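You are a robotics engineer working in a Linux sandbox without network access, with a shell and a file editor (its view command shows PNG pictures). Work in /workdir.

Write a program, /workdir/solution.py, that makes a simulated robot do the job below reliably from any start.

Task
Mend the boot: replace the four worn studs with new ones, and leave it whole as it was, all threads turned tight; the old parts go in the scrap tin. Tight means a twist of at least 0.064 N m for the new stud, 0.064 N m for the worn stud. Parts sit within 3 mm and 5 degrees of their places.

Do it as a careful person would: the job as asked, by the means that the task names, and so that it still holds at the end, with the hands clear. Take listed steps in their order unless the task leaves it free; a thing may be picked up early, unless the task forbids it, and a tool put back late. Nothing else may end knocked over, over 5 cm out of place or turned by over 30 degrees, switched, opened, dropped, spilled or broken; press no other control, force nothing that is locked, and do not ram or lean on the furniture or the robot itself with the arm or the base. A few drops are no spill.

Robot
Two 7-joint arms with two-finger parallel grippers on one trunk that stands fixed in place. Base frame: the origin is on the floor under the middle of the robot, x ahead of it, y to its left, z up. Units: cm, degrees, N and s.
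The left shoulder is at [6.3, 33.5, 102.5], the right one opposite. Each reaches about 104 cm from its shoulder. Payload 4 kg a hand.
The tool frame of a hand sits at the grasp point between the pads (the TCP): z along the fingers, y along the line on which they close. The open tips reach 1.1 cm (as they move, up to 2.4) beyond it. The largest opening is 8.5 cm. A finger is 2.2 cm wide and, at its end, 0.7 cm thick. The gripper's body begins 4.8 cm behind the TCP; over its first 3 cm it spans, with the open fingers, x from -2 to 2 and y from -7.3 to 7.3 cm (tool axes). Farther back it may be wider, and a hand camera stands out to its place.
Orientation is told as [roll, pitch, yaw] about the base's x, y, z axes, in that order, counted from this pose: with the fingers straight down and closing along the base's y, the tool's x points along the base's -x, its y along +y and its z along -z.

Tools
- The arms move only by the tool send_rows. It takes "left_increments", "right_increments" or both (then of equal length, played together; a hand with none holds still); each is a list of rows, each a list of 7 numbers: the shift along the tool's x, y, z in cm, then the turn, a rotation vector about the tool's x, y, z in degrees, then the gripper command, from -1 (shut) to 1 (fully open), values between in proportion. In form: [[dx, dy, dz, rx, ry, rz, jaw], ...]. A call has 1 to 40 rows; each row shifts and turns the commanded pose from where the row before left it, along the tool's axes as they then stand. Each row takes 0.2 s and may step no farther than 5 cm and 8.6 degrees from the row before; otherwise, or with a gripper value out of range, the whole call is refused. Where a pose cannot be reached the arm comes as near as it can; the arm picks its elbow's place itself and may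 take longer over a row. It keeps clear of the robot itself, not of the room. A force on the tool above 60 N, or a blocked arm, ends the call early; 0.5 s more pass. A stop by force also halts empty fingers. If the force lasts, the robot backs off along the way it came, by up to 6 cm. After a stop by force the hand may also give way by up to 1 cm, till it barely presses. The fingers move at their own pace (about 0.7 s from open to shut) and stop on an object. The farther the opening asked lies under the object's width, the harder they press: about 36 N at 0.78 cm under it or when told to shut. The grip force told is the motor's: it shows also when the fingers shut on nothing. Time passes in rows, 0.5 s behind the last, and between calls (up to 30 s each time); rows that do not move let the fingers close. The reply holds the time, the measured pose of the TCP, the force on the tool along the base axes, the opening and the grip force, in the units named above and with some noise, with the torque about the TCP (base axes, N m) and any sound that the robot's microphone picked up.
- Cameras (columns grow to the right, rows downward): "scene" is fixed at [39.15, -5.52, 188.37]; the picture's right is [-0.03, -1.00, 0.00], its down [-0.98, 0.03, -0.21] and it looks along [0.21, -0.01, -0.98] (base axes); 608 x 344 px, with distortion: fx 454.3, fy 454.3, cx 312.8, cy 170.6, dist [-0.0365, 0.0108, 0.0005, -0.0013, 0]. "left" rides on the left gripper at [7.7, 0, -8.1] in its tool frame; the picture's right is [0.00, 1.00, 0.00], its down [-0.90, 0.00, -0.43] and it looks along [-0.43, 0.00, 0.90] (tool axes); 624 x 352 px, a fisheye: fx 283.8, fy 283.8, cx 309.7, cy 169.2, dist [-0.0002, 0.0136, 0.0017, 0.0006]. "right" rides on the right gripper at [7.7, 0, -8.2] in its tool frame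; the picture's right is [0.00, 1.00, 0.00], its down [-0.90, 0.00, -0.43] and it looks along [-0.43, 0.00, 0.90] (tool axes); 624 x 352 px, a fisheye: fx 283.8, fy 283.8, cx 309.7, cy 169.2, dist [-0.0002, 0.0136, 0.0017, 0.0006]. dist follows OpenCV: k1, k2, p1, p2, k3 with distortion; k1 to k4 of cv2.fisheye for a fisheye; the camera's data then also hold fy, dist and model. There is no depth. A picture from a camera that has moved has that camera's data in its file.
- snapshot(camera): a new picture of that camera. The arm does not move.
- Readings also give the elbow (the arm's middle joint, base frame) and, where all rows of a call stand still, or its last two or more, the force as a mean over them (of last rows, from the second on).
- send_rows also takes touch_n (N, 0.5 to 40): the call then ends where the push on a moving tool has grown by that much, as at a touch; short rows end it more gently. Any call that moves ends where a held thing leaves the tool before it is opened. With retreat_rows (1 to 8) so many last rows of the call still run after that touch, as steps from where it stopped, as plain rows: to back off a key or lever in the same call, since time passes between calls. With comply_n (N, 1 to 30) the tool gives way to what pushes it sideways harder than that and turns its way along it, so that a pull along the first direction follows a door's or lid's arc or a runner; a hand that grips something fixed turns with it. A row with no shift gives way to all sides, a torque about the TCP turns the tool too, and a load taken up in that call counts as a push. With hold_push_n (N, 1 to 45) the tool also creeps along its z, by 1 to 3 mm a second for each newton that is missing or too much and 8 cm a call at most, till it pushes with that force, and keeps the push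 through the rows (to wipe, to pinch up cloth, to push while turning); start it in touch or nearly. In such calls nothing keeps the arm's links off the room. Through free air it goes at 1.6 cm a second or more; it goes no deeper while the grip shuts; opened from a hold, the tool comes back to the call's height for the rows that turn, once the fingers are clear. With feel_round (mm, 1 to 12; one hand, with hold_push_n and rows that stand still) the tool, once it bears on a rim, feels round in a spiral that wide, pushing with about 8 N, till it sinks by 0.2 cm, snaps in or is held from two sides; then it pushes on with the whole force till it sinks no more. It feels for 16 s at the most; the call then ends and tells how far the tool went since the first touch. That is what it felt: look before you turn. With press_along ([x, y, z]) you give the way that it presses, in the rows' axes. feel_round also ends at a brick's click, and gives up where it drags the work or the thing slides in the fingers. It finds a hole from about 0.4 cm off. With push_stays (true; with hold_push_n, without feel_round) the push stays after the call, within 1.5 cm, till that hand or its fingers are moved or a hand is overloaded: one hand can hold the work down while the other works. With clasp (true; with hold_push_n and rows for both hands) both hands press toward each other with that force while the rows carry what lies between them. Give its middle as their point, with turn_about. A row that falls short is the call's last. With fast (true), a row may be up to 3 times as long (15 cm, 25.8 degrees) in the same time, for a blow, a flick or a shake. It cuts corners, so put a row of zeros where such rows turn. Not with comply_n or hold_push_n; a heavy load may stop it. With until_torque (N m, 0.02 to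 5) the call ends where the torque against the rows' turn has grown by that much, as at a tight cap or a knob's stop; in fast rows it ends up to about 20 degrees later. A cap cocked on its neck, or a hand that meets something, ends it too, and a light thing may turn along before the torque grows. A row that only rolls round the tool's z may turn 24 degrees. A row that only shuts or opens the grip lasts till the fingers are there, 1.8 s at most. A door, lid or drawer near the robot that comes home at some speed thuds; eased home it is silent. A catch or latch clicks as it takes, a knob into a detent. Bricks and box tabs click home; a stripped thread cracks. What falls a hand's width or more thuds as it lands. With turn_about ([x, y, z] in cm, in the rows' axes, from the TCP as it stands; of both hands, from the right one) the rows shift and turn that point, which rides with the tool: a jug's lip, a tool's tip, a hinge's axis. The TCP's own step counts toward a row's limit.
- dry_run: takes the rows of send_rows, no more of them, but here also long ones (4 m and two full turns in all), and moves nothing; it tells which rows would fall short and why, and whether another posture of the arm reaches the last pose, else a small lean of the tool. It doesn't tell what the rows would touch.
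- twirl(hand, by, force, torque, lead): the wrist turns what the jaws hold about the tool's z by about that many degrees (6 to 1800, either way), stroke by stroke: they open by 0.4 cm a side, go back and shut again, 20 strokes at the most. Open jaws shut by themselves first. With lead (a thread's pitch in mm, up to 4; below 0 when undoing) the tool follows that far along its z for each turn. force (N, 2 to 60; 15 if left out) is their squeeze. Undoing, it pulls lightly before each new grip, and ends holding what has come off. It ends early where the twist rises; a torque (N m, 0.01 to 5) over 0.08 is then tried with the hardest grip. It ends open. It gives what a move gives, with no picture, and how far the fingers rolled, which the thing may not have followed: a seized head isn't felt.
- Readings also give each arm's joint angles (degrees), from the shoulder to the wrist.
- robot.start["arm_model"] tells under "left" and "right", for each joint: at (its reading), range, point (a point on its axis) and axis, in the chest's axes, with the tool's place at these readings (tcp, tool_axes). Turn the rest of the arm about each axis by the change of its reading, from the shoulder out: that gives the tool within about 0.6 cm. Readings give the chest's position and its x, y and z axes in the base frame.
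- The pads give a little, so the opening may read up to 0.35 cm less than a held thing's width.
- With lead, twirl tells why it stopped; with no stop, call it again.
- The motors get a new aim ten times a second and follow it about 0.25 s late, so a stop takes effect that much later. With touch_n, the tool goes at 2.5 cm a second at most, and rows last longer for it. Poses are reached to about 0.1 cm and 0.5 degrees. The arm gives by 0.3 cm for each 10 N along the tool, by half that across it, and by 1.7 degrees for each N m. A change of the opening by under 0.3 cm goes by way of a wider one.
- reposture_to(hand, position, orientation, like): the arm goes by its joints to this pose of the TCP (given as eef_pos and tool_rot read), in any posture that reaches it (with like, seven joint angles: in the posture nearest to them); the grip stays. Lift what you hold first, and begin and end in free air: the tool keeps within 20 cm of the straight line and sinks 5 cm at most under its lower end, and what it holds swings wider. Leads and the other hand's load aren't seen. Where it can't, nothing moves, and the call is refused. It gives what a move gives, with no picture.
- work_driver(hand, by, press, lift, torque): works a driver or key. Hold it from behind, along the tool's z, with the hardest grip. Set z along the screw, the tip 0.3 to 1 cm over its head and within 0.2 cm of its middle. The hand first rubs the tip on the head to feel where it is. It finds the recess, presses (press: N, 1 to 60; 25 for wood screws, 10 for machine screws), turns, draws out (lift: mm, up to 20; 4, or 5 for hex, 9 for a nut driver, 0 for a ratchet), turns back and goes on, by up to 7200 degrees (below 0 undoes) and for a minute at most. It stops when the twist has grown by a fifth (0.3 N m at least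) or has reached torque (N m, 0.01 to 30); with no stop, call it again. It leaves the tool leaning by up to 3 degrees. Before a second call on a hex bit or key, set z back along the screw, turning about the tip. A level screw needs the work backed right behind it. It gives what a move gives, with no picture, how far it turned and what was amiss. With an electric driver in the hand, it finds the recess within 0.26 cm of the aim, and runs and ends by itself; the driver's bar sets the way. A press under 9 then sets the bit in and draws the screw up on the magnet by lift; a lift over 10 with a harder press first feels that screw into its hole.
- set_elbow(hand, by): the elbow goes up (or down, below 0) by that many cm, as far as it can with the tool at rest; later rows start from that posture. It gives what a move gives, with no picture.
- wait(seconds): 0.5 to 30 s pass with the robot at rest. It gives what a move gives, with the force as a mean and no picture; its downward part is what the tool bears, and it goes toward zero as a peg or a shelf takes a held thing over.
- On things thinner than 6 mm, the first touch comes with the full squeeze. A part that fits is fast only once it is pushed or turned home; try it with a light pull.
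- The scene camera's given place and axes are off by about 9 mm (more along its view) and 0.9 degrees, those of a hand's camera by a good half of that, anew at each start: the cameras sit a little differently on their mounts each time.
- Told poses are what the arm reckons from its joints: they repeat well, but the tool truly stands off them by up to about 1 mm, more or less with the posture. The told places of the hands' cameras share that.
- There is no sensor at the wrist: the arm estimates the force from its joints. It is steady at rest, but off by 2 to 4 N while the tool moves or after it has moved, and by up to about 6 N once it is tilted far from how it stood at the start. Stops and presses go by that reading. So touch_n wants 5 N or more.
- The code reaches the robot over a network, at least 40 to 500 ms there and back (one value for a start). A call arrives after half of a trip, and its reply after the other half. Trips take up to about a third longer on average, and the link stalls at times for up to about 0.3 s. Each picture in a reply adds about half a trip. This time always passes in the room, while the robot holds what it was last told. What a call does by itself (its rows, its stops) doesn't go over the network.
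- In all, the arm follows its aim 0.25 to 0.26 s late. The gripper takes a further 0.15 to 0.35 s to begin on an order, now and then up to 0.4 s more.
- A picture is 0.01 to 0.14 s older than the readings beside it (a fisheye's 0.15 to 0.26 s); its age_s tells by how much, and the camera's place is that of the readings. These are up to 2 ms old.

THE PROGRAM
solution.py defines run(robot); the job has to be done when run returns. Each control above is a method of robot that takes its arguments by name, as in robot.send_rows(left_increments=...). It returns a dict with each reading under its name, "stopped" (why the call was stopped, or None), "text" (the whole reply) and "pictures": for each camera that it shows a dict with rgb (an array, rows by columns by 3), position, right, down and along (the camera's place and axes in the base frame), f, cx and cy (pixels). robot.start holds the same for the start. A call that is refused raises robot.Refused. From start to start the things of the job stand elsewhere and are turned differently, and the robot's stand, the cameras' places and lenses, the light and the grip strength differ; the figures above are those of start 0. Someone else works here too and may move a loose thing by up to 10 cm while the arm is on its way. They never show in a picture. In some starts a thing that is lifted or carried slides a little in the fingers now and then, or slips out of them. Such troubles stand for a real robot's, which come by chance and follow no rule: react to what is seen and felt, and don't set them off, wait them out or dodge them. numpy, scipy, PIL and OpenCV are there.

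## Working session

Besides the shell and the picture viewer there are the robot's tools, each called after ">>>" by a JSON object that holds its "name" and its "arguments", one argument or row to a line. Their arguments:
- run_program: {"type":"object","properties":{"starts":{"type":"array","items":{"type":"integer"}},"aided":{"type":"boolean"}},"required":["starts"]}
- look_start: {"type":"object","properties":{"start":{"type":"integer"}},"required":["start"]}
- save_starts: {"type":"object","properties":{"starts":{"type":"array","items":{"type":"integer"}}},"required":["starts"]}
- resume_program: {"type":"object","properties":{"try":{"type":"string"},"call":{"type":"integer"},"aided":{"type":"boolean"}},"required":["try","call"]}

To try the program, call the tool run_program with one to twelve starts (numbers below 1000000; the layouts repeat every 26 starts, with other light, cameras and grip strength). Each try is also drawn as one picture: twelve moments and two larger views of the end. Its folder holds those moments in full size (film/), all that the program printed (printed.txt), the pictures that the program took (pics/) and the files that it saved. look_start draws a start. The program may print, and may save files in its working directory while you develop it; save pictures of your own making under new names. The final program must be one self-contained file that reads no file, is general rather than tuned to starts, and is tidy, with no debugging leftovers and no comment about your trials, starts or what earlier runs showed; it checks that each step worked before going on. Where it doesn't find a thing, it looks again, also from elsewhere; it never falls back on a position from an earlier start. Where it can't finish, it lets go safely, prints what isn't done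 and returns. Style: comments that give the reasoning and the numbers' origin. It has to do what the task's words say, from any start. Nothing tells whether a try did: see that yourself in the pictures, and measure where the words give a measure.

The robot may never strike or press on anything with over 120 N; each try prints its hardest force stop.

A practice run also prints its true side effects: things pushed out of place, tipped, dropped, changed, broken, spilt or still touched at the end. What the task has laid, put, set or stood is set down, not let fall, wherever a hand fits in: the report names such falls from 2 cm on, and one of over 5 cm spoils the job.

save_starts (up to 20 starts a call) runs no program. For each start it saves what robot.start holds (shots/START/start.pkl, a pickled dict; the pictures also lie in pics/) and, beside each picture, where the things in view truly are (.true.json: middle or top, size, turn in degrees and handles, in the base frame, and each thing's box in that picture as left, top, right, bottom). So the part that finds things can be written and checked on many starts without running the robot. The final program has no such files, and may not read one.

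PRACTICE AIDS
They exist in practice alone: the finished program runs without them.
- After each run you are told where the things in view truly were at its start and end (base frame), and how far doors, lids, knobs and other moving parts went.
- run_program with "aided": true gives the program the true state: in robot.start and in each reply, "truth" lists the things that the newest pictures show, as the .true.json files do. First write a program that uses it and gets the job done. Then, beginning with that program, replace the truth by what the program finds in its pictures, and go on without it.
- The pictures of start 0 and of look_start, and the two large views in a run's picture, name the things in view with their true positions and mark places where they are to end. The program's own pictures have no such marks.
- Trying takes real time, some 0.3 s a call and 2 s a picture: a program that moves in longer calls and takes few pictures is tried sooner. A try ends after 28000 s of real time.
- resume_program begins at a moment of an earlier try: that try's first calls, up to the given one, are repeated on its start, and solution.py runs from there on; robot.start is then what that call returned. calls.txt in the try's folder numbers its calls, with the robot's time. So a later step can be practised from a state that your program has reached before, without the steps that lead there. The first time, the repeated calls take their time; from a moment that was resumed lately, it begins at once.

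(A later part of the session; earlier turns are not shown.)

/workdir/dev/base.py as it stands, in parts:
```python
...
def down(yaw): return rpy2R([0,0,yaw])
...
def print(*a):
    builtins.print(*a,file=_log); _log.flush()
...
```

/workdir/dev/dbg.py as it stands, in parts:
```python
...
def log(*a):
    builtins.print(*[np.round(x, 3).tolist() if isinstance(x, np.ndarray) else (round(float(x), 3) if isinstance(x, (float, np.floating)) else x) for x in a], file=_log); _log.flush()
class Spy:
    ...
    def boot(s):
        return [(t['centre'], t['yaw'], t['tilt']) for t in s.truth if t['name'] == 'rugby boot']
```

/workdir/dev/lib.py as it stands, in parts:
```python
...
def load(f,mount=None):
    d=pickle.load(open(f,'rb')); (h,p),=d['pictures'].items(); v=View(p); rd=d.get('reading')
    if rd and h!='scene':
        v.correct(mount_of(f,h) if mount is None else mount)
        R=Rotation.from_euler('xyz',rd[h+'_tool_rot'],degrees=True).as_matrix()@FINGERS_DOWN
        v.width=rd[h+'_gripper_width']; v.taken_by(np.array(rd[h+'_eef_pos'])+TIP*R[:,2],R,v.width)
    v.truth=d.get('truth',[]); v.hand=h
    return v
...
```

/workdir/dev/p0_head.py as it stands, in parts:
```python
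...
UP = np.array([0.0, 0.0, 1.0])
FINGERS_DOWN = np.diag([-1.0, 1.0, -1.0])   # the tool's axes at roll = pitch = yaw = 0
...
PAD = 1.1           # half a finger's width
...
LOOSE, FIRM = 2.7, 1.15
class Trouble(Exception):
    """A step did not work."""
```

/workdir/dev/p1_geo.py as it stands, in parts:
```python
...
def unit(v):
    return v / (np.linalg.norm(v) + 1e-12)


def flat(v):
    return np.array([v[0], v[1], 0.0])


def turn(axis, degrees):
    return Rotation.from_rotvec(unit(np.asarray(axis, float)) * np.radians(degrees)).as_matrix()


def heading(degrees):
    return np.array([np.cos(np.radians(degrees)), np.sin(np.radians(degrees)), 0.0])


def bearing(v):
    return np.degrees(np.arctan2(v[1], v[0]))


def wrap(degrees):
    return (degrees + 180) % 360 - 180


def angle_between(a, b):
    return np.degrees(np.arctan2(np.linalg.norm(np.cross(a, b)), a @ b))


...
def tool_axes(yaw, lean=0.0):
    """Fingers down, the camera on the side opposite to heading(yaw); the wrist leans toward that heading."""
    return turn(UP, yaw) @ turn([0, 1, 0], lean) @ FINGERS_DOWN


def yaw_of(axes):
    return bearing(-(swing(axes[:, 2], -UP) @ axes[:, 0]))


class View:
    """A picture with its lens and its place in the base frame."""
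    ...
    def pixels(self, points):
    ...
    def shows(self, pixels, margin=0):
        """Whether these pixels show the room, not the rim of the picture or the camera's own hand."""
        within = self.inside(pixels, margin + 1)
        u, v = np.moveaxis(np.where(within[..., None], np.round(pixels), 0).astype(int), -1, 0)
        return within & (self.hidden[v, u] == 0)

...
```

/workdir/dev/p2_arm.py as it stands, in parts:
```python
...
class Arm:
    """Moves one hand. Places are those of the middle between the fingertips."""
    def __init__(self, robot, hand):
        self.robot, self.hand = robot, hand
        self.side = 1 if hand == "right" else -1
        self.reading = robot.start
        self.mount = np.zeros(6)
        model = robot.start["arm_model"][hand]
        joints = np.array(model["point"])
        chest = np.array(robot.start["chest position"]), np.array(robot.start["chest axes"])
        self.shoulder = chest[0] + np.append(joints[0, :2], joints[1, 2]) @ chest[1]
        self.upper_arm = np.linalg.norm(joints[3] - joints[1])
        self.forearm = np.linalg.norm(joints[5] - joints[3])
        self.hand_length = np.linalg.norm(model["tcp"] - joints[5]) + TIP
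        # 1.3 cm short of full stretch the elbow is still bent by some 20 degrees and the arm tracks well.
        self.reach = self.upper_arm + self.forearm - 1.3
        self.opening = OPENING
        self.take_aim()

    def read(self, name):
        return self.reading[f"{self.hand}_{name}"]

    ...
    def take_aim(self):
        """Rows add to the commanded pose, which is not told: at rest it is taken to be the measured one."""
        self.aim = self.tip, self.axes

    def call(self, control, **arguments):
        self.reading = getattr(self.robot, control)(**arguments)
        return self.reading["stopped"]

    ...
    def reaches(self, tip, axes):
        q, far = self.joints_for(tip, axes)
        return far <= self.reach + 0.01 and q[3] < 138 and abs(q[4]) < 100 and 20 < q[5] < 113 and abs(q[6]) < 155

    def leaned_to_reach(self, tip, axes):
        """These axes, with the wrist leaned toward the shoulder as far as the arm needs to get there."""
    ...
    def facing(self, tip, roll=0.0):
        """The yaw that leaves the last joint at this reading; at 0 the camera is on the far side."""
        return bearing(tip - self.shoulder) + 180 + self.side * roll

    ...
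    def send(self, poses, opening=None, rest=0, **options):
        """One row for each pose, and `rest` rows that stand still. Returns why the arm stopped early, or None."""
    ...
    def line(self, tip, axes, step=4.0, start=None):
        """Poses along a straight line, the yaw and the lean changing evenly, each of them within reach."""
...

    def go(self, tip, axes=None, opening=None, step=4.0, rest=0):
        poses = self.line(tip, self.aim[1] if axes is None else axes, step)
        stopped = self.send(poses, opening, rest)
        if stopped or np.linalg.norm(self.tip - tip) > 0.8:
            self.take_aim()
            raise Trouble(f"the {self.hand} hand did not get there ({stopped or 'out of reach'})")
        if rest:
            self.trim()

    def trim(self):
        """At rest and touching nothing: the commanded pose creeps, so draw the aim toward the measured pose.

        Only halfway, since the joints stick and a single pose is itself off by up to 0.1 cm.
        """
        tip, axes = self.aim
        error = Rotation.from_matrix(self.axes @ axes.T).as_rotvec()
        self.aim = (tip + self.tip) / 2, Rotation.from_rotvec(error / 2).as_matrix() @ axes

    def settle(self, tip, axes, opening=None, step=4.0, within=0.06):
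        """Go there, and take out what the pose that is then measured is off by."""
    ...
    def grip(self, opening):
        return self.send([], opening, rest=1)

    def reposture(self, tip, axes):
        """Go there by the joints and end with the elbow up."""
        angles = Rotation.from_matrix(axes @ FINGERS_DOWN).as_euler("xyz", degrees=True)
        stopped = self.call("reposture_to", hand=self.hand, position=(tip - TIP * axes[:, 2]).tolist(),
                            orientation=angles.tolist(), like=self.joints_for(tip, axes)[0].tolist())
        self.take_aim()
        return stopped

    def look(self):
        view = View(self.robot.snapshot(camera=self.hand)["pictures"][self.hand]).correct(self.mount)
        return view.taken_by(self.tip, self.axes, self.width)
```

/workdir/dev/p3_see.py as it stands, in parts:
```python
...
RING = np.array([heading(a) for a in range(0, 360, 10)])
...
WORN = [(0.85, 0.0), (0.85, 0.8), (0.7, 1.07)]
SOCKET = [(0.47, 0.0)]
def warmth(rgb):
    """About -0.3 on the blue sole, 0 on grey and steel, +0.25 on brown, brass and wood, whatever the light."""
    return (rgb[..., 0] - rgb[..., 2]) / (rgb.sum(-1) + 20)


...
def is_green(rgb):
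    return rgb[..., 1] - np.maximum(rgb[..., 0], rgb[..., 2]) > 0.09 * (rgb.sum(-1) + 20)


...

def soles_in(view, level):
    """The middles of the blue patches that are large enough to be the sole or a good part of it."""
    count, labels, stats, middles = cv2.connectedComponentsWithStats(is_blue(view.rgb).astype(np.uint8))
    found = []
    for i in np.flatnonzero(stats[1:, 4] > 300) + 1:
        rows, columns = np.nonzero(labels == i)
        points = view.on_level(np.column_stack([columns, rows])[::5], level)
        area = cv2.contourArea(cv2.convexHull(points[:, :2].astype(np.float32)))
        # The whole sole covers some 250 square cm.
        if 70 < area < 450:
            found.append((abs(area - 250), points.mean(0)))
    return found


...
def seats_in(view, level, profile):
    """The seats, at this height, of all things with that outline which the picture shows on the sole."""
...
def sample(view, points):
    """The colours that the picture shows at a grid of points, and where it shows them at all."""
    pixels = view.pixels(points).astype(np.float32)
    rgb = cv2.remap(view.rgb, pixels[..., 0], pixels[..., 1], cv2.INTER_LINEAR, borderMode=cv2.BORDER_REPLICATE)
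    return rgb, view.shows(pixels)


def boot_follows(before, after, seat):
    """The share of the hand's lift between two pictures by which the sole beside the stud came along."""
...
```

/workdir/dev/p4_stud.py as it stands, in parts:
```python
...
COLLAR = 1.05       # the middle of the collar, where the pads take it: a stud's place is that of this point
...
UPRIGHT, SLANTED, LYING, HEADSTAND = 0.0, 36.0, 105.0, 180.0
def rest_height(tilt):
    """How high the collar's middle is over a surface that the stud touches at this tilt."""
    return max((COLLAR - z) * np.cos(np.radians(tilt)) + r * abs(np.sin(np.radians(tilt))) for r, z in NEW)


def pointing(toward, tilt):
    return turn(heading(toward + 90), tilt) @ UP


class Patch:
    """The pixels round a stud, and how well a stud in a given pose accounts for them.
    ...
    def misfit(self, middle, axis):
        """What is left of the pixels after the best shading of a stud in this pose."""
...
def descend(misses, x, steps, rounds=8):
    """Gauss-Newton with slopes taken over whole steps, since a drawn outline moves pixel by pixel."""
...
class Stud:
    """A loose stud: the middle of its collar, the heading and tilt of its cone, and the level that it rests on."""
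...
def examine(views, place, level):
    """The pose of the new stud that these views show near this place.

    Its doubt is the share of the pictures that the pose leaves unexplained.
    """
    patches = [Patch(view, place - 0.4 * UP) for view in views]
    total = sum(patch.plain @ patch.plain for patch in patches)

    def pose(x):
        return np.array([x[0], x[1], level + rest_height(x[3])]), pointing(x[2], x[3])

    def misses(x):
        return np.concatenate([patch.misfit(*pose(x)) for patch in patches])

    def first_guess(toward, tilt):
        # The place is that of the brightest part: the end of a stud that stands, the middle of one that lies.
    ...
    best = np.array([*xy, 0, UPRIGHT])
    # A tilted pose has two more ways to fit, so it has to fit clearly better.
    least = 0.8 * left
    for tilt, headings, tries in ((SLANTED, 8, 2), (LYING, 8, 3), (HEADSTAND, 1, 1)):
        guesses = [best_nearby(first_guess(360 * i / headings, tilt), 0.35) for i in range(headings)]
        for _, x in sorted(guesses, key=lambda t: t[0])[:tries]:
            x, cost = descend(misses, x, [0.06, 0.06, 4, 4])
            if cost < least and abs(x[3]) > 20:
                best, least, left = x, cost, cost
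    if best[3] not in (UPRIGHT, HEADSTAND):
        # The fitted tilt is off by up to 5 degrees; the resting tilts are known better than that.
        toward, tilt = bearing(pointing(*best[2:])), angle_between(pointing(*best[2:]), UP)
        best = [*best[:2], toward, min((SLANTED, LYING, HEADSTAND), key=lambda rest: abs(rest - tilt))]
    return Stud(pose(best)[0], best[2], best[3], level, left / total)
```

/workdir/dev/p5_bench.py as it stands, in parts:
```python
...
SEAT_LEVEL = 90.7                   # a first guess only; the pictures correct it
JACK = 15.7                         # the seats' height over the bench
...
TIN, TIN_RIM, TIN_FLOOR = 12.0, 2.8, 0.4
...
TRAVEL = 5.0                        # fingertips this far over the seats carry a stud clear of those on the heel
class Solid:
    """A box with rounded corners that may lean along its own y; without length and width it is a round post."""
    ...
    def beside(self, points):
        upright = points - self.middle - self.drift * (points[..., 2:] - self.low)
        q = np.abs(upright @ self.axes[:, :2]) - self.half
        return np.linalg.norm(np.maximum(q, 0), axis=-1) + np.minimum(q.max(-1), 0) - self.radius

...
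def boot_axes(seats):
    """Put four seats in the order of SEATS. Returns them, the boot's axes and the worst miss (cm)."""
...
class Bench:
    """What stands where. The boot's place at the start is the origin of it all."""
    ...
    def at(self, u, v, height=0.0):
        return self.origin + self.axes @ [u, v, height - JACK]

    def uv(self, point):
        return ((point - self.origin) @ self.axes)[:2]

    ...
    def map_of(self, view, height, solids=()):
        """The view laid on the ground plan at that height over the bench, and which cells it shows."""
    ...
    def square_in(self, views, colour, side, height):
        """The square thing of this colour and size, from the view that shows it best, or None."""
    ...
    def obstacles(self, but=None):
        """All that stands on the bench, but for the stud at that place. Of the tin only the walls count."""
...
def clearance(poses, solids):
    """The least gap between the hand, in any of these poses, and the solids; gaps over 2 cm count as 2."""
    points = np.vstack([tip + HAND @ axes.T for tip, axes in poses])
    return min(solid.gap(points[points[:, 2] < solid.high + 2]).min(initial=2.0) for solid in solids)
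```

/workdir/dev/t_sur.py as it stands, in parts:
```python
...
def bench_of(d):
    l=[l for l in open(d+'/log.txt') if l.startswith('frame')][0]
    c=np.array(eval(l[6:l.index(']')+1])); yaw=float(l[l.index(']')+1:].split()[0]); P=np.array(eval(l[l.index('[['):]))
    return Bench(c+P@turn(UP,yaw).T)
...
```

```bash
cd /workdir && python3 - <<'EOF'
s=open('dev/p2_arm.py').read()
a=s.index("    def go(self"); b=s.index("    def trim(self")
s=s[:a]+'''    def through(self, poses, step=4.0, start=None):
        """Straight lines from one of these poses to the next."""
        rows = []
        for tip, axes in poses:
            rows += self.line(tip, axes, step, rows[-1] if rows else start)
        return rows

    def follow(self, poses, opening=None, step=4.0, rest=0):
        """Go through these poses in free air."""
        stopped = self.send(self.through(poses, step), opening, rest)
        if stopped or np.linalg.norm(self.tip - poses[-1][0]) > 0.8:
            self.take_aim()
            raise Trouble(f"the {self.hand} hand did not get there ({stopped or 'out of reach'})")
        if rest:
            self.trim()

    def go(self, tip, axes, opening=None, step=4.0, rest=0):
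        self.follow([(tip, axes)], opening, step, rest)

'''+s[b:]
s=s.replace("        self.mount = np.zeros(6)\n","        self.mount = np.zeros(6)\n        self.seats = None       # where this arm's own camera and joints put the four seats\n")
open('dev/p2_arm.py','w').write(s)
s=open('dev/p4_stud.py').read()
s=s.replace("    total = sum(patch.plain @ patch.plain for patch in patches)\n","")
s=s.replace("    Its doubt is the share of the pictures that the pose leaves unexplained.","    Its doubt is the largest share of a picture that the pose leaves unexplained.")
s=s.replace("best, least, left = x, cost, cost\n","best, least = x, cost\n    doubt = max(np.sum(patch.misfit(*pose(best)) ** 2) / np.sum(patch.plain ** 2) for patch in patches)\n")
s=s.replace("level, left / total)","level, doubt)")
s=s.replace("    patches = [Patch(view, place - 0.4 * UP) for view in views]\n","""    views = [view for view in views if view.shows(view.pixels(place), 8)]
    if not views:
        raise Trouble("the stud is out of sight")
    patches = [Patch(view, place - 0.4 * UP) for view in views]
""")
open('dev/p4_stud.py','w').write(s)
EOF
cat > dev/p6_plan.py <<'EOF'


# ---------------------------------------------------------------- planning

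LEAN = 39           # leaned farther, the pads' corners meet the bench before they are round a collar
DEPTH = 0.3         # the tips go this far past the collar's middle and so cover nearly all of it
LEAD = 0.08 / 360   # the thread's pitch is 0.8 mm: cm for each degree
THREAD = 1980       # degrees from the thread's start to its seat


class Strokes:
    """Turning a stud about its upright axis, from -1 to 1 of half a stroke; that way undoes it.

    A seat at the end of the arm's reach is worked with the wrist leaned toward the shoulder and
    swung round the stud like a crank. The pads lean in their own plane, so they still lie flat on it.
    """

    def __init__(self, arm, seat, lean, half):
        self.arm, self.yaw, self.lean, self.half = arm, arm.facing(seat), lean, half
        self.corner = PAD * np.sin(np.radians(lean))    # how much lower than its middle a pad then ends

    def pose(self, middle, share):
        axes = tool_axes(self.yaw + share * self.half, self.lean)
        return middle + DEPTH * axes[:, 2], axes

    def sweep(self, middle, start, end, rise=0.0):
        # A row may turn 24 degrees if it only rolls, else 8.6.
        count = int(np.ceil(abs(end - start) * self.half / (8.4 if self.lean else 23.0)))
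        poses = [self.pose(middle + t * rise * UP, start + t * (end - start)) for t in np.linspace(0, 1, count + 1)]
        stopped = self.arm.send(self.arm.line(*poses[0]) + poses[1:], rest=1)
        if stopped or abs(wrap(yaw_of(self.arm.axes) - self.yaw - end * self.half)) > 15:
            self.arm.take_aim()
            raise Trouble(f"the wrist did not get round ({stopped or 'out of reach'})")


def strokes_at(arm, seat):
    """The least leaned strokes with which that arm can work this seat, or None."""
    # Beyond 120 degrees either way the last joint nears its stop and the tool wanders.
    for lean, half in ((0, 120), (6, 70), (9, 65), (12, 55)):
        strokes = Strokes(arm, seat, lean, half)
        if all(arm.reaches(*strokes.pose(seat + COLLAR * UP, share)) for share in (-1, 0, 1)):
            return strokes
    return None


def ways_down(arm, bench, tip, axes):
    """Ways from travelling height to that pose: straight down, along the fingers, or in from the side."""
    rise = bench.origin[2] + TRAVEL - tip[2]
    aside = 8 * unit(flat(tip - bench.at(np.clip(bench.uv(tip)[0], -16, 6), 0)))
    for shifts in ([rise * UP], [rise * axes[:, 2] / axes[2, 2]], [rise * UP + aside, 3 * UP + aside, 3 * UP]):
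        # The hand travels upright, and well in front of the leaflet's top.
        top = tip + shifts[0] - bench.axes[:, 1] * max(0, bench.uv(tip + shifts[0])[1] - 9)
        start = top, arm.leaned_to_reach(top, tool_axes(yaw_of(axes)))
        yield [start] + arm.through([(tip + shift, axes) for shift in (*shifts, 0)], 1.5, start)


def best_way(arm, bench, solids, options):
    """Of options (cost, poses, note), the one that is best with its clearance counted in: (way, note), or None.

    The way leads to the option's first pose; any others are poses that the hand will need there next.
    """
    best, least = None, np.inf
    for cost, poses, note in sorted(options, key=lambda option: option[0]):
        if cost >= least:
            break
        if not all(arm.reaches(*pose) for pose in poses):
            continue
        there = clearance(poses, solids)
        if there < -0.25 or cost + tightness(there) >= least:
            continue
        for way in ways_down(arm, bench, *poses[0]):
            gap = min(there, clearance(way, solids))
            if gap >= -0.25 and cost + tightness(gap) < least - 0.1 and all(arm.reaches(*pose) for pose in way):
                best, least = (way, note), cost + tightness(gap)
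            if gap > there - 0.05:
                break
    return best


def tightness(gap):
    """The cost of a narrow gap. The solids hold a margin of about 0.3 cm, so one just under 0 is a last resort."""
    return max(0.0, 1.0 - gap) + 20 * max(0.0, 0.15 - gap)


class Hold:
    """How a stud is held: its tilt against the fingers, how far their tips are past its middle,
    and the tilt at which it is to be set down again (None if it can go straight to the boot)."""

    def __init__(self, tilt, depth, rest):
        self.tilt, self.depth, self.rest = tilt, depth, rest


def deepest(tilt, lean):
    """How far the tips can pass the middle of a stud at rest before a pad's corner is 0.7 mm from the bench."""
    return (rest_height(tilt) - PAD * abs(np.sin(np.radians(lean))) - 0.07) / np.cos(np.radians(lean))


def plan_pick(arm, bench, stud, wanted):
    """How to take this stud: (way, hold), or None. For the boot it must stand, and be held at the lean wanted.

    The hand leans only in the plane of its pads, so they always lie flat on the collar. A stud that
    lies is stood up in steps: taken with the hand leaned one way, set down with it leaned the other.
    """
    if stud.tilt in (UPRIGHT, HEADSTAND):
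        turns = [(arm.facing(stud.middle, roll), stud.tilt, abs(roll) / 300) for roll in range(-135, 136, 15)]
    else:
        turns = [(stud.toward, stud.tilt, 0), (stud.toward + 180, -stud.tilt, 0)]
    options = []
    for (yaw, tilt, cost), lean in itertools.product(turns, {wanted, *range(-LEAN, LEAN + 1, 3)}):
        hold = Hold(tilt - lean, DEPTH, None)
        if tilt != UPRIGHT or lean != wanted:
            rests = [side * rest for rest in (UPRIGHT, SLANTED, LYING) for side in (1, -1)
                     if abs(side * rest - hold.tilt) <= LEAN]
            if not rests:
                continue
            hold.rest = rests[0]
            hold.depth = min(0.45, deepest(tilt, lean), deepest(hold.rest, hold.rest - hold.tilt))
            cost += 3 + abs(hold.rest) / 12 + max(abs(lean), abs(hold.rest - hold.tilt)) / 20
        axes = tool_axes(yaw, lean)
        options.append((cost, [(stud.middle + hold.depth * axes[:, 2], axes)], hold))
    return best_way(arm, bench, bench.obstacles(but=stud.middle), options)


def plan_rest(arm, bench, hold, level, place):
    """Where on the open bench to set a held stud down so that it can be taken better: (way, its middle), or None."""
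    solids, options = bench.obstacles(but=place), []
    spots = np.array([bench.at(u, v) for u in range(-12, 45, 3) for v in range(-12, 10, 3)])
    room = np.min([solid.gap(spots + UP) for solid in solids], axis=0)
    for spot, free, roll in ((spot, free, roll) for spot, free in zip(spots, room) for roll in (-110, -80, 80, 110)):
        # A stud that topples rolls round in a circle of some 3 cm. Across the arm, leaning takes no reach.
        middle, yaw = flat(spot) + (level + rest_height(hold.rest)) * UP, arm.facing(spot, roll)
        leans = hold.rest - hold.tilt, np.clip(hold.rest, -LEAN + 3, LEAN - 3)
        poses = [(middle + hold.depth * axes[:, 2], axes) for axes in (tool_axes(yaw, lean) for lean in leans)]
        cost = np.linalg.norm(flat(spot - place)) / 40 + max(0, 7 - free) / 2 + abs(bench.uv(spot)[1] + 3) / 15
        if free > 3 and np.linalg.norm(flat(spot - arm.shoulder)) < arm.reach - 8:
            options.append((cost, poses, middle))
    return best_way(arm, bench, solids, options)


def plan_scrap(arm, bench, taken):
    """A way to the tin's floor, away from the places already taken there: (way, that place), or None."""
    options = []
    for x, y in itertools.product((-2.5, 0, 2.5), repeat=2):
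        spot = bench.tin.middle + bench.tin.axes @ [x, y, TIN_FLOOR]
        crowded = max(0.0, 2.5 - np.linalg.norm(flat(spot)[:2] - taken, axis=1).min(initial=9.0))
        for roll, lean in itertools.product((0, -25, 25, -50, 50, -90, 90), range(0, LEAN, 6)):
            # The stem ends 0.8 cm beyond the tips; it is let go 0.5 cm over the floor.
            pose = spot + 1.3 * UP, tool_axes(arm.facing(spot, roll), lean)
            options.append((2 * crowded + lean / 12 + abs(roll) / 100, [pose], spot))
    return best_way(arm, bench, bench.obstacles(), options)
EOF
cat > dev/p7_job.py <<'EOF'


# ---------------------------------------------------------------- the job

# Poses round the worn studs that pin a camera's mount down: roll, lean, and cm outward, across and up.
CALIBRATION = [(110, 0, -4, 3, 7), (60, 20, -3, 0, 5), (0, 0, -4, -3, 4),
               (0, 25, -3, 0, 4), (-60, 0, -5, 0, 8), (-110, -20, -4, 0, 5)]
# Lookouts round the boot from which the whole bench is seen: u, v and lean.
LOOKOUTS = [(4, -17, 0), (-16, -16, 0), (-28, -2, 10), (-12, 9, 12), (8, 9, 12), (28, 8, 12), (28, -10, 0)]
# Twice the 0.064 N m that counts as tight, since the wrist only estimates its twist.
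TORQUE = 0.13


class Job:

    def __init__(self, robot):
        self.robot = robot
        self.arms = [Arm(robot, "right"), Arm(robot, "left")]
        self.arm = None         # the arm that is over the bench; the other one is parked
        self.way = []           # the poses by which it came down from travelling height
        self.bench = None
        self.clutter = []       # blobs that were on the bench from the start
        self.refuted = []       # places where a closer look found no stud to take
        self.state = ["worn"] * 4
        self.scrapped = 0

    # -- getting about

    @staticmethod
    def parking(arm):
        """Beside the trunk, out of the other arm's way and well over the bench."""
        place = arm.shoulder + [26, -8 * arm.side, 8]
        return place, tool_axes(arm.facing(place, 110))

    def use(self, arm):
        if self.arm not in (None, arm):
            self.back_off()
            self.arm.go(*self.parking(self.arm))
        self.arm = arm

    def back_off(self, opening=None):
        """Up to travelling height, along the way by which the hand came down."""
        higher = [pose for pose in self.way[::-1] if pose[0][2] > self.arm.tip[2] + 0.3]
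        if self.way:
            self.arm.follow(higher or self.way[:1], opening)
        self.way = []

    def come_down(self, way, height, opening=None):
        """Along that way till the hand is so high over its end; by a short cut if it is near there already."""
        arm = self.arm
        upper = [pose for pose in way if pose[0][2] >= way[-1][0][2] + height - 0.01]
        if self.way and clearance(arm.line(*upper[-1], 1.5), self.bench.obstacles()) > 0.3:
            upper = upper[-1:]
        else:
            self.back_off()
            arm.go(*way[0], opening)
        self.way = way
        arm.follow(upper, opening, rest=2)

    def look_from(self, tip, axes):
        self.arm.go(tip, axes, rest=2)
        return self.arm.look()

    def close(self):
        self.arm.grip(FIRM)
        self.check_held()

    def holding(self):
        # A stud reads 1.7 to 1.8 cm between the pads, or up to 2.1 if it is caught aslant.
        return self.arm.opening <= FIRM and self.arm.width > FIRM + 0.25

    def check_held(self):
        if not self.holding():
            raise Trouble("there is no stud between the fingers")

    # -- finding things

    def find_boot(self):
        """The four worn studs' seats, to within a centimetre or two."""
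        views = [View(picture) for picture in self.robot.start["pictures"].values()]
        # The arms may start with their elbows anywhere; from here on they have them up.
        for arm in self.arms:
            arm.reposture(*self.parking(arm))
        views.append(View(self.robot.snapshot(camera="scene")["pictures"]["scene"]))
        soles = sorted((sole for view in views for sole in soles_in(view, SEAT_LEVEL)), key=lambda sole: sole[0])
        # If no picture shows it, search where a bench can be: ahead of the robot and to both sides.
        guesses = [place for _, place in soles if place[0] > 33][:3] + [55 * heading(a) + SEAT_LEVEL * UP for a in (0, 40, -40)]
        for guess in guesses:
            # The toe, and with it the work, lies to the right of the sole's middle.
            self.use(min(self.arms, key=lambda arm: np.linalg.norm(guess - [0, 10, 0] - arm.shoulder)))
            for roll in (60, -30, 10):
                view = self.look_from(guess + 15 * UP, tool_axes(self.arm.facing(guess, roll)))
                for four in itertools.combinations(seats_in(view, SEAT_LEVEL, WORN), 4):
                    seats, _, miss = boot_axes(four)
                    if miss < 0.6:
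                        return seats
                soles = [sole for sole in soles_in(view, SEAT_LEVEL) if sole[1][0] > 33]
                if not soles:
                    break
                guess = min(soles, key=lambda sole: sole[0])[1]
        raise Trouble("no boot with four worn studs was found")

    def calibrate(self, arm, seats):
        """Measure the seats and this arm's camera together: the sockets are only 0.5 cm wide."""
        self.use(arm)
        middle, views = seats.mean(0), []
        frame = turn(UP, bearing(middle - arm.shoulder))
        for poses in (CALIBRATION, [(-roll, lean, out, -across, up + 2) for roll, lean, out, across, up in CALIBRATION]):
            for roll, lean, *offset in poses:
                tip = middle + frame @ offset
                views.append(self.look_from(tip, tool_axes(arm.facing(tip, roll), lean)))
            mount, fitted, miss = calibrate(views, seats)
            if miss < 0.4:
                arm.mount, arm.seats = mount, boot_axes(fitted)[0]
                log("cal", arm.hand, mount, miss, arm.seats)  #dbg
                return

    def survey(self):
        self.back_off()
        bench, views = self.bench, []
        lookouts = LOOKOUTS if bench.uv(self.arm.tip)[0] < 15 else LOOKOUTS[::-1]
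        for u, v, lean in lookouts:
            tip, axes = bench.at(u, v, JACK + TRAVEL + 1), tool_axes(bench.yaw - 90, lean)
            if self.arm.reaches(tip, self.arm.leaned_to_reach(tip, axes)):
                views.append(self.look_from(tip, axes))
        bench.survey(views)
        log("survey", len(views), *[f"{s:.1f}/{w:.2f}@{bench.uv(p)[0]:.0f},{bench.uv(p)[1]:.0f}" for s, w, p in bench.things[:10]], bool(bench.tin), bool(bench.block), bool(bench.leaflet))  #dbg

    def likeliest(self, brown):
        """The place of the blob that is most likely a loose stud: a worn one (brown) or a new one."""
        def near(place, others):
            return sum(np.linalg.norm(place - other) < 1.5 for other in others)

        ranked = []
        for strength, warm, place in self.bench.things:
            u, v = self.bench.uv(place)
            # The new studs lie round the jack and the block; farther off are polish tins and daubers.
            old = near(place, self.clutter) and (brown or u < -21 or not -16 < v < 14.5)
            if (warm > 0.09) == brown:
                ranked.append((min(strength, 2.5) - 1.5 * old - 0.8 * near(place, self.refuted), place))
        if not ranked:
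            raise Trouble(f"no loose {'worn' if brown else 'new'} stud was found")
        return max(ranked, key=lambda thing: thing[0])[1]

    def choose_arm(self, index, place):
        """Take the arm that has to lean least at this seat and at that place. Returns its strokes for the seat."""
        def cost(strokes):
            arm = strokes.arm
            lean = angle_between(arm.leaned_to_reach(place, FINGERS_DOWN)[:, 2], -UP)
            return 2 * strokes.lean + lean + (0 if arm is self.arm else 8)

        able = [strokes_at(arm, arm.seats[index]) for arm in self.arms if arm.seats is not None]
        if not any(able):
            raise Trouble("neither arm can work this seat")
        strokes = min(filter(None, able), key=cost)
        self.use(strokes.arm)
        return strokes

    def find_seat(self, strokes, index, share, profile):
        """Hover over a seat and find the worn stud or the socket there: the boot has some play on its jack."""
        arm, home = self.arm, self.arm.seats[index]
        self.back_off()
        axes = strokes.pose(home, share)[1]
        # The hand stands back a little, so that the camera looks past a stud that it holds.
        for back, side in ((1.5, 0), (3, 2), (3, -2)):
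            view = self.look_from(home + (TRAVEL - 0.5) * UP - back * flat(axes[:, 0]) + side * axes[:, 1], axes)
            found = [seat for seat in seats_in(view, home[2], profile) if np.linalg.norm(seat - home) < 1.8]
            if found:
                self.way = [(found[0] + TRAVEL * UP, axes)]
                log("seat", index, found[0] - home, self.robot.boot())  #dbg
                return found[0], view
        return None, view

    # -- the worn studs

    def unscrew(self, index):
        strokes = self.choose_arm(index, self.bench.tin.middle + 2 * UP)
        arm, home = self.arm, self.arm.seats[index]
        # Half a turn more than the thread, in whole strokes: the stud comes free during the last one.
        count = int(np.ceil((THREAD + 180) / (2 * strokes.half)))
        arm.grip(LOOSE)
        seat, _ = self.find_seat(strokes, index, -1, WORN)
        if seat is None:
            if self.find_seat(strokes, index, -1, SOCKET)[0] is None:
                raise Trouble("the worn stud was not seen in its seat")
            self.state[index] = "empty"
            return
        # The tips end 0.17 cm over the socket's boss; the stud stands 1.07 cm over it.
        middle = seat + (0.17 + DEPTH + strokes.corner) * UP
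        rise = LEAD * 2 * strokes.half
        arm.settle(*strokes.pose(middle + 1.5 * UP, -1))
        arm.settle(*strokes.pose(middle, -1), step=1.0)
        for stroke in range(1, 2 * count):
            self.close()
            middle = self.homeward(middle, home)
            strokes.sweep(middle, -1, 1, rise)
            middle = middle + rise * UP * (stroke < count)
            if stroke >= count and self.comes_free(strokes, middle):
                self.state[index] = "empty"
                self.way = [(middle + TRAVEL * UP, arm.aim[1])]
                self.back_off()
                log("out", index, stroke, arm.width, self.robot.boot())  #dbg
                return
            arm.grip(LOOSE)
            strokes.sweep(middle, 1, -1)
            arm.trim()
        raise Trouble("the worn stud did not come free")

    @staticmethod
    def homeward(middle, home):
        """A step of at most 1 mm back to where the boot first stood, so that its small shifts do not add up."""
        off = flat(home - middle)
        return middle + unit(off) * min(0.1, np.linalg.norm(off))

    def comes_free(self, strokes, middle):
        """Lift the held stud a little. The boot is too light to be felt, but it is seen to follow if they hang together."""
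        arm = self.arm
        before = arm.look()
        arm.send([(arm.aim[0] + 0.25 * k * UP, arm.aim[1]) for k in (1, 2)], rest=2)
        follows = boot_follows(before, arm.look(), flat(middle) + arm.seats[0, 2] * UP)
        log("follows", follows, self.robot.near(middle))  #dbg
        if follows > 0.35:
            arm.send([(arm.aim[0] - 0.25 * k * UP, arm.aim[1]) for k in (1, 2)], rest=1)
        return follows <= 0.35

    def look_at_tin(self):
        """Find the tin afresh, for someone may have moved it. Returns the places in it that worn studs cover."""
        bench, arm = self.bench, self.arm
        self.back_off()
        for roll, out in ((0, -3), (50, -5), (-50, 0), (None, 0)):
            if roll is None:
                self.survey()
            tip = bench.tin.middle + (JACK + TRAVEL) * UP + out * unit(flat(bench.tin.middle - arm.shoulder))
            view = self.look_from(tip, tool_axes(arm.facing(tip, roll or 0), 10))
            tin = bench.square_in([view], lambda rgb: is_green(rgb) | is_brown(rgb), TIN, TIN_RIM)
            if tin:
                bench.tin = tin
                rgb, shown = bench.map_of(view, TIN_FLOOR + 0.8, bench.boot)
                return bench.ground[shown & is_brown(rgb) & (tin.beside(bench.ground) < 0)][:, :2]
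        raise Trouble("the scrap tin was not found")

    def scrap(self):
        """Lay the worn stud that the hand holds in the tin."""
        arm, bench = self.arm, self.bench
        for _ in range(4):
            taken = self.look_at_tin()
            self.check_held()
            plan = plan_scrap(arm, bench, taken)
            log("tin", bench.uv(bench.tin.middle), len(taken) * bench.CELL ** 2, plan and angle_between(plan[0][-1][1][:, 2], -UP))  #dbg
            if not plan:
                continue
            way, spot = plan
            self.come_down(way, TIN_RIM)
            rgb, shown = sample(arm.look(), spot + RING[None] * np.array([1.0, 2.0])[:, None, None])
            if shown.any() and np.mean((is_green(rgb) | is_brown(rgb))[shown]) > 0.5:
                self.come_down(way, 0.0)
                self.check_held()
                arm.grip(LOOSE)
                self.scrapped += 1
                arm.look(); log("scrapped", self.robot.near(arm.tip, r=12))  #dbg
                self.back_off()
                return
        raise Trouble("no way into the scrap tin was found")

    # -- the new studs

    def inspect(self, place, wanted):
        """Come down over a blob, find the stud's pose there and plan how to take it: (stud, way, hold)."""
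        arm, bench = self.arm, self.bench
        level = arm.seats[0, 2] - JACK
        stud, views, agreed = Stud(flat(place) + (level + COLLAR) * UP, 0.0, UPRIGHT, level), [], False
        for _ in range(5):
            plan = plan_pick(arm, bench, stud, wanted)
            if not plan:
                raise Trouble("no way to the new stud is clear")
            if agreed:
                return stud, *plan
            if not views:
                views.append(self.look_aslant(plan[0]))
            self.come_down(plan[0], 2.4, LOOSE)
            views.append(arm.look())
            seen = examine(views[-3:], flat(place) + (level + 1.6) * UP, level)
            log("seen", seen.middle, seen.tilt, seen.toward, seen.doubt, self.robot.near(seen.middle))  #dbg
            if seen.doubt > 0.6:
                raise Trouble("no new stud is there")
            agreed = (seen.tilt == stud.tilt and np.linalg.norm(seen.middle - stud.middle) < 0.6
                      and (stud.tilt in (UPRIGHT, HEADSTAND) or abs(wrap(seen.toward - stud.toward)) < 12))
            stud = seen
        raise Trouble("the pictures of the new stud do not agree")

    def look_aslant(self, way):
        """A picture from part of the way down and off to one side, if there is room: it gives a second angle."""
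        self.come_down(way, 7.0, LOOSE)
        arm, solids = self.arm, self.bench.obstacles()
        tip, axes = arm.aim
        for back, side in ((4, 4), (4, -4), (0, 5), (0, -5), (4, 0)):
            aside = tip - back * flat(axes[:, 0]) + side * axes[:, 1]
            if arm.reaches(aside, axes) and clearance(arm.line(aside, axes, 1.5), solids) > 0.8:
                return self.look_from(aside, axes)
        return arm.look()

    def pick(self, way):
        arm = self.arm
        self.come_down(way, 1.4, LOOSE)
        arm.settle(*way[-2], step=1.0)
        arm.settle(*way[-1], step=1.0)
        self.close()
        self.back_off()
        self.check_held()

    def set_down(self, way):
        arm = self.arm
        self.come_down(way, 1.0)
        self.check_held()
        tip, axes = way[-1]
        arm.settle(tip + 0.4 * UP, axes)
        # 1 mm past where it should touch: the arm gives by that much for 3 N.
        arm.send([(tip + z * UP, axes) for z in (0.25, 0.1, 0.0, -0.1)], rest=2)
        arm.send([], LOOSE, rest=3)
        self.back_off()

    def fetch(self, index):
        """Get a new stud into a hand, in line with the strokes that are to drive it. Returns those."""
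        place = None
        for _ in range(14):
            try:
                if place is None:
                    self.survey()
                    place = self.likeliest(brown=False)
                    strokes = self.choose_arm(index, place)
                stud, way, hold = self.inspect(place, strokes.lean)
                rest = hold.rest is not None and plan_rest(self.arm, self.bench, hold, stud.level, stud.middle)
                log("pick", self.bench.uv(stud.middle), hold.tilt, hold.depth, hold.rest, clearance(way, self.bench.obstacles(stud.middle)), rest and self.bench.uv(rest[1]))  #dbg
                if rest is None:
                    raise Trouble("there is no room to set the new stud down")
                self.pick(way)
                self.bench.things = [thing for thing in self.bench.things if np.linalg.norm(flat(thing[2] - stud.middle)) > 1.5]
                if not rest:
                    return strokes
                self.set_down(rest[0])
                place = rest[1] + 0.5 * pointing(yaw_of(rest[0][-1][1]), hold.rest)
            except Trouble as trouble:
                log("TROUBLE", trouble)  #dbg
                self.refuted += [] if place is None else [flat(place) + (self.bench.level + 1.4) * UP]
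                place = None
                self.back_off(LOOSE)
        raise Trouble("no new stud could be taken")

    def screw_in(self, index):
        strokes = self.fetch(index)
        arm, home = self.arm, self.arm.seats[index]
        seat, view = self.find_seat(strokes, index, 1, SOCKET)
        if seat is None:
            raise Trouble("the empty socket was not seen")
        self.check_held()
        log_held(self, view, strokes)  #dbg
        # The stem's foot meets the thread 0.1 cm under the rim; 0.15 cm farther the arm presses with 2 to 4 N.
        middle = seat + (COLLAR - 0.25) * UP
        arm.settle(*strokes.pose(middle + 0.7 * UP, 1))
        arm.send([strokes.pose(middle + z * UP, 1) for z in (0.5, 0.35, 0.2, 0.1, 0.0)], rest=2)
        arm.look(); log("placed", arm.tip - seat, self.robot.near(seat), self.robot.boot())  #dbg
        self.check_held()
        self.state[index] = "loose"
        # The thread catches somewhere in the first turn. Own strokes are quick, but do not feel the seat;
        # the twirl does, but only with the fingers in line with the stud.
        turned, far = 0, THREAD + 400 if strokes.lean else THREAD - 100
        while True:
            press = 0.1 if 0 < turned < 600 else 0.0
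            strokes.sweep(middle - press * UP, 1, -1, -LEAD * 2 * strokes.half)
            turned += 2 * strokes.half
            arm.grip(LOOSE)
            arm.look(); log("turned", turned, self.robot.near(seat), self.robot.boot())  #dbg
            middle = flat(middle) + (seat[2] + max(COLLAR - 0.2 - LEAD * turned, 0.25 + DEPTH + strokes.corner)) * UP
            strokes.sweep(middle, -1, 1 if turned < far else 0.3)
            arm.trim()
            if turned >= far:
                break
            self.close()
            if turned > 600:
                middle = self.homeward(middle, home)
        self.tighten(strokes, middle)
        self.state[index] = "tight"
        self.way = [(middle + TRAVEL * UP, arm.aim[1])]
        self.back_off()

    def twirl(self, by):
        """Tighten by at most so many degrees. Returns whether the twist rose to TORQUE."""
        arm = self.arm
        arm.call("twirl", hand=arm.hand, by=by, force=15, torque=TORQUE, lead=3600 * LEAD)
        arm.take_aim()
        arm.opening = LOOSE
        arm.look(); log("twirled", by, arm.reading["text"][-110:].split("fingers")[-1].replace("\n", " "), self.robot.near(arm.tip), self.robot.boot())  #dbg
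        return "torque asked for" in arm.reading["text"]

    def tighten(self, strokes, middle):
        """Turn till the twist rises; then a stroke in which the pads slip on the seated stud; then test the twist again."""
        arm = self.arm
        for _ in range(4):
            rose = strokes.lean or self.twirl(600)
            arm.settle(*strokes.pose(middle, 40 / strokes.half), LOOSE)
            self.close()
            strokes.sweep(middle, 40 / strokes.half, -20 / strokes.half)
            arm.grip(LOOSE)
            arm.look(); log("slipped", self.robot.near(arm.tip), self.robot.boot())  #dbg
            if rose and self.twirl(40):
                return
        raise Trouble("the new stud does not get tight")

    # -- all of it

    def prepare(self):
        seats = self.find_boot()
        for arm in sorted(self.arms, key=lambda arm: arm is self.arm):
            if any(strokes_at(arm, seat) for seat in seats):
                self.calibrate(arm, seats)
        ready = [arm for arm in self.arms if arm.seats is not None]
        if not ready:
            raise Trouble("the seats could not be measured from any arm")
        self.use(self.arm if self.arm in ready else ready[0])
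        self.bench = Bench(self.arm.seats)
        self.survey()
        self.clutter = [place for _, _, place in self.bench.things]
        if not self.bench.tin:
            raise Trouble("the scrap tin was not found")
EOF
python3 - <<'EOF'
s=open('/workdir/dev/p3_see.py').read()
s=s.replace('''def soles_in(''','''def is_brown(rgb):
    return (warmth(rgb) > 0.1) & (rgb[..., 0] > 1.15 * rgb[..., 1])


def soles_in(''')
open('/workdir/dev/p3_see.py','w').write('\n\n'+s.lstrip('\n'))
s=open('/workdir/dev/p4_stud.py').read()
open('/workdir/dev/p4_stud.py','w').write('\n\n'+s.lstrip('\n'))
EOF
cat >> dev/dbg.py <<'EOF'
def log_held(job, view, strokes):
    R = view.tool; m0 = view.tip - DEPTH * R[:, 2]; P = Patch(view, m0 + 0.4 * UP); t = time.time()
    def pose(x): return m0 + x[0] * R[:, 0] + x[1] * R[:, 1], turn(R[:, 1], x[2] - strokes.lean) @ -R[:, 2]
    a, ca = descend(lambda x: P.misfit(*pose([*x, 0])), [0, 0], [.05, .05])
    b, cb = descend(lambda x: P.misfit(*pose(x)), [*a, 0], [.05, .05, 3])
    T = [t for t in job.robot.truth if t['name'] == 'new stud' and np.linalg.norm(t['centre'] - m0) < 3]
    log('held', a, ca / (P.plain @ P.plain), b, cb / (P.plain @ P.plain), 'true', *[((np.array(t['centre']) - m0 - .25 * UP) @ R).round(2).tolist() + [t['tilt']] for t in T], job.arm.width)
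EOF
cat > dev/e11.py <<'EOF'
import traceback
def run(robot):
    robot=Spy(robot); job=Job(robot)
    try:
        job.prepare()
        job.unscrew(1); job.scrap(); job.screw_in(1)
        log('done')
    except Exception: log(traceback.format_exc())
EOF
dev/build.sh dev/e11.py
cat > dev/t_plan.py <<'EOF'
exec(open('/workdir/dev/lib.py').read())
exec(open('/workdir/dev/t_sur.py').read().split('ims=[]')[0].split('\n',1)[1])
class R: pass
for d in sorted(glob.glob('runs/013_*')):
    F=sorted(glob.glob(d+'/v*.pkl'))[-6:]
    if len(F)<6: continue
    B=bench_of(d); V=[load(f) for f in F]; B.survey(V); r=R(); r.start=pickle.load(open(d+'/start.pkl','rb'))
    T={(x['name'],tuple(x['centre'])):x for v in V for x in v.truth if 'centre' in x}
    x=[x for (n,p),x in T.items() if n=='scrap tin'][0]; B.tin=Solid([*x['centre'][:2],B.level],B.level,B.level+2.8,0,[6,6],x['yaw'])
    for h in ('right','left'):
        a=Arm(r,h); S=[strokes_at(a,s) for s in B.seats]
        if not any(S): continue
        t=time.time(); p=plan_scrap(a,B,np.zeros((0,2))); s=f"{d[-2:]} {h[0]} {[s and s.lean for s in S]} tin "+(f"{angle_between(p[0][-1][1][:,2],-UP):.0f}/{clearance(p[0],B.obstacles()):.1f}" if p else 'NONE')+f' {time.time()-t:.1f}s |'
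        for n,q in T:
            if n=='new stud' and q[2]<80:
                t=time.time(); st=Stud(np.array([*q[:2],B.level+COLLAR]),0,0.,B.level); p=plan_pick(a,B,st,0)
                s+=f" ({B.uv(st.middle)[0]:.0f},{B.uv(st.middle)[1]:.0f})"+(f"{-p[1].tilt:.0f}/{clearance(p[0],B.obstacles(st.middle)):.1f}" if p else 'NONE')
                if p and p[1].rest is not None:
                    q=plan_rest(a,B,p[1],B.level,st.middle); s+='>'+(str(B.uv(q[1]).round().astype(int)) if q else 'NONE')
                s+=f' {time.time()-t:.0f}s'
        print(s)
EOF
python3 dev/t_plan.py
```

```text
27 r [0, 0, 0, 0] tin 6/0.7 0.0s | (24,6)-0/1.0 0s (26,-5)-0/0.4 0s (15,-13)-0/1.0 0s (10,4)-33/0.2>[36 -3] 1s
27 l [12, None, None, None] tin 0/1.1 0.1s | (24,6)NONE 0s (26,-5)NONE 0s (15,-13)9/2.0>[-12 -12] 0s (10,4)NONE 0s
28 r [0, 9, 0, 0] tin 24/0.7 0.1s | (9,-8)-18/0.9>[33 -3] 1s (28,-10)-0/2.0 0s (18,-13)-0/1.7 0s (12,5)18/0.3>[33 -3] 1s
28 l [0, None, 12, None] tin 0/1.1 0.1s | (9,-8)-15/0.9>[-12 -12] 1s (28,-10)24/1.3>[-12 -12] 0s (18,-13)6/2.0>[-12 -12] 0s (12,5)NONE 0s
31 r [0, 0, 0, 0] tin 18/0.5 0.2s | (-10,-10)-9/1.0>[42 -3] 1s (10,4)-30/0.9>[42 -3] 2s (9,13)-0/1.1 0s (31,-3)-0/2.0 0s
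31 l [0, 0, 0, 0] tin 0/0.8 0.1s | (-10,-10)-12/1.2>[-12 -12] 1s (10,4)-39/-0.0>[ 18 -12] 1s (9,13)6/1.0>[ 18 -12] 0s (31,-3)9/2.0>[ 21 -12] 0s
33 l [0, 0, 0, 0] tin 0/1.1 0.1s | (16,13)-0/1.2 0s (17,-10)-0/1.9 0s (3,11)-6/0.9>[33 -3] 0s (-9,-10)NONE 1s
37 r [0, 12, 0, 0] tin 30/0.2 0.2s | (24,10)-0/1.3 0s (19,9)-0/1.8 0s (10,10)-0/0.2 0s (11,-10)-0/0.8 0s
37 l [0, 0, 0, 0] tin 0/1.7 0.1s | (24,10)24/1.3>[  6 -12] 0s (19,9)15/1.4>[  6 -12] 1s (10,10)NONE 1s (11,-10)-0/0.8 0s
41 r [0, 0, 0, 0] tin 0/2.0 0.1s | (22,-14)-0/2.0 0s (-12,-12)-0/0.9 0s (31,-4)-0/2.0 0s (31,2)-0/2.0 0s
41 l [0, 12, 9, None] tin 0/1.3 0.1s | (22,-14)12/2.0>[  3 -12] 0s (-12,-12)-0/0.9 0s (31,-4)36/2.0>NONE 0s (31,2)NONE 0s
44 l [0, 0, 0, 0] tin 0/0.8 0.1s | (5,11)-0/0.3 0s (3,-10)-12/1.1>[33 -9] 1s (-0,11)-0/0.1 0s (9,12)-0/0.9 0s
47 r [0, 9, 0, 0] tin 12/1.0 0.1s | (-6,-11)-0/0.3 0s (13,13)6/2.0>[42 -3] 0s (31,-4)-0/2.0 0s (26,-12)-0/2.0 0s
47 l [0, None, 12, None] tin 0/1.3 0.1s | (-6,-11)-0/0.1 0s (13,13)NONE 0s (31,-4)36/1.9>[-12 -12] 0s (26,-12)18/1.0>[-12 -12] 0s
49 r [0, 12, 0, 0] tin 18/0.3 0.1s | (27,0)-0/1.0 0s (14,-10)-0/1.4 0s (16,11)-0/0.3 0s (-2,10)NONE 1s
49 l [0, 0, 0, 0] tin 0/1.7 0.1s | (27,0)18/0.8>[  6 -12] 1s (14,-10)-0/1.0 0s (16,11)18/1.4>[  6 -12] 0s (-2,10)NONE 1s
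50 l [0, 0, 0, 0] tin 0/1.8 0.1s | (4,12)-0/0.4 0s (13,5)12/0.5>[ 21 -12] 2s (29,-2)-0/2.0 0s (31,5)6/2.0>[ 21 -12] 0s
```

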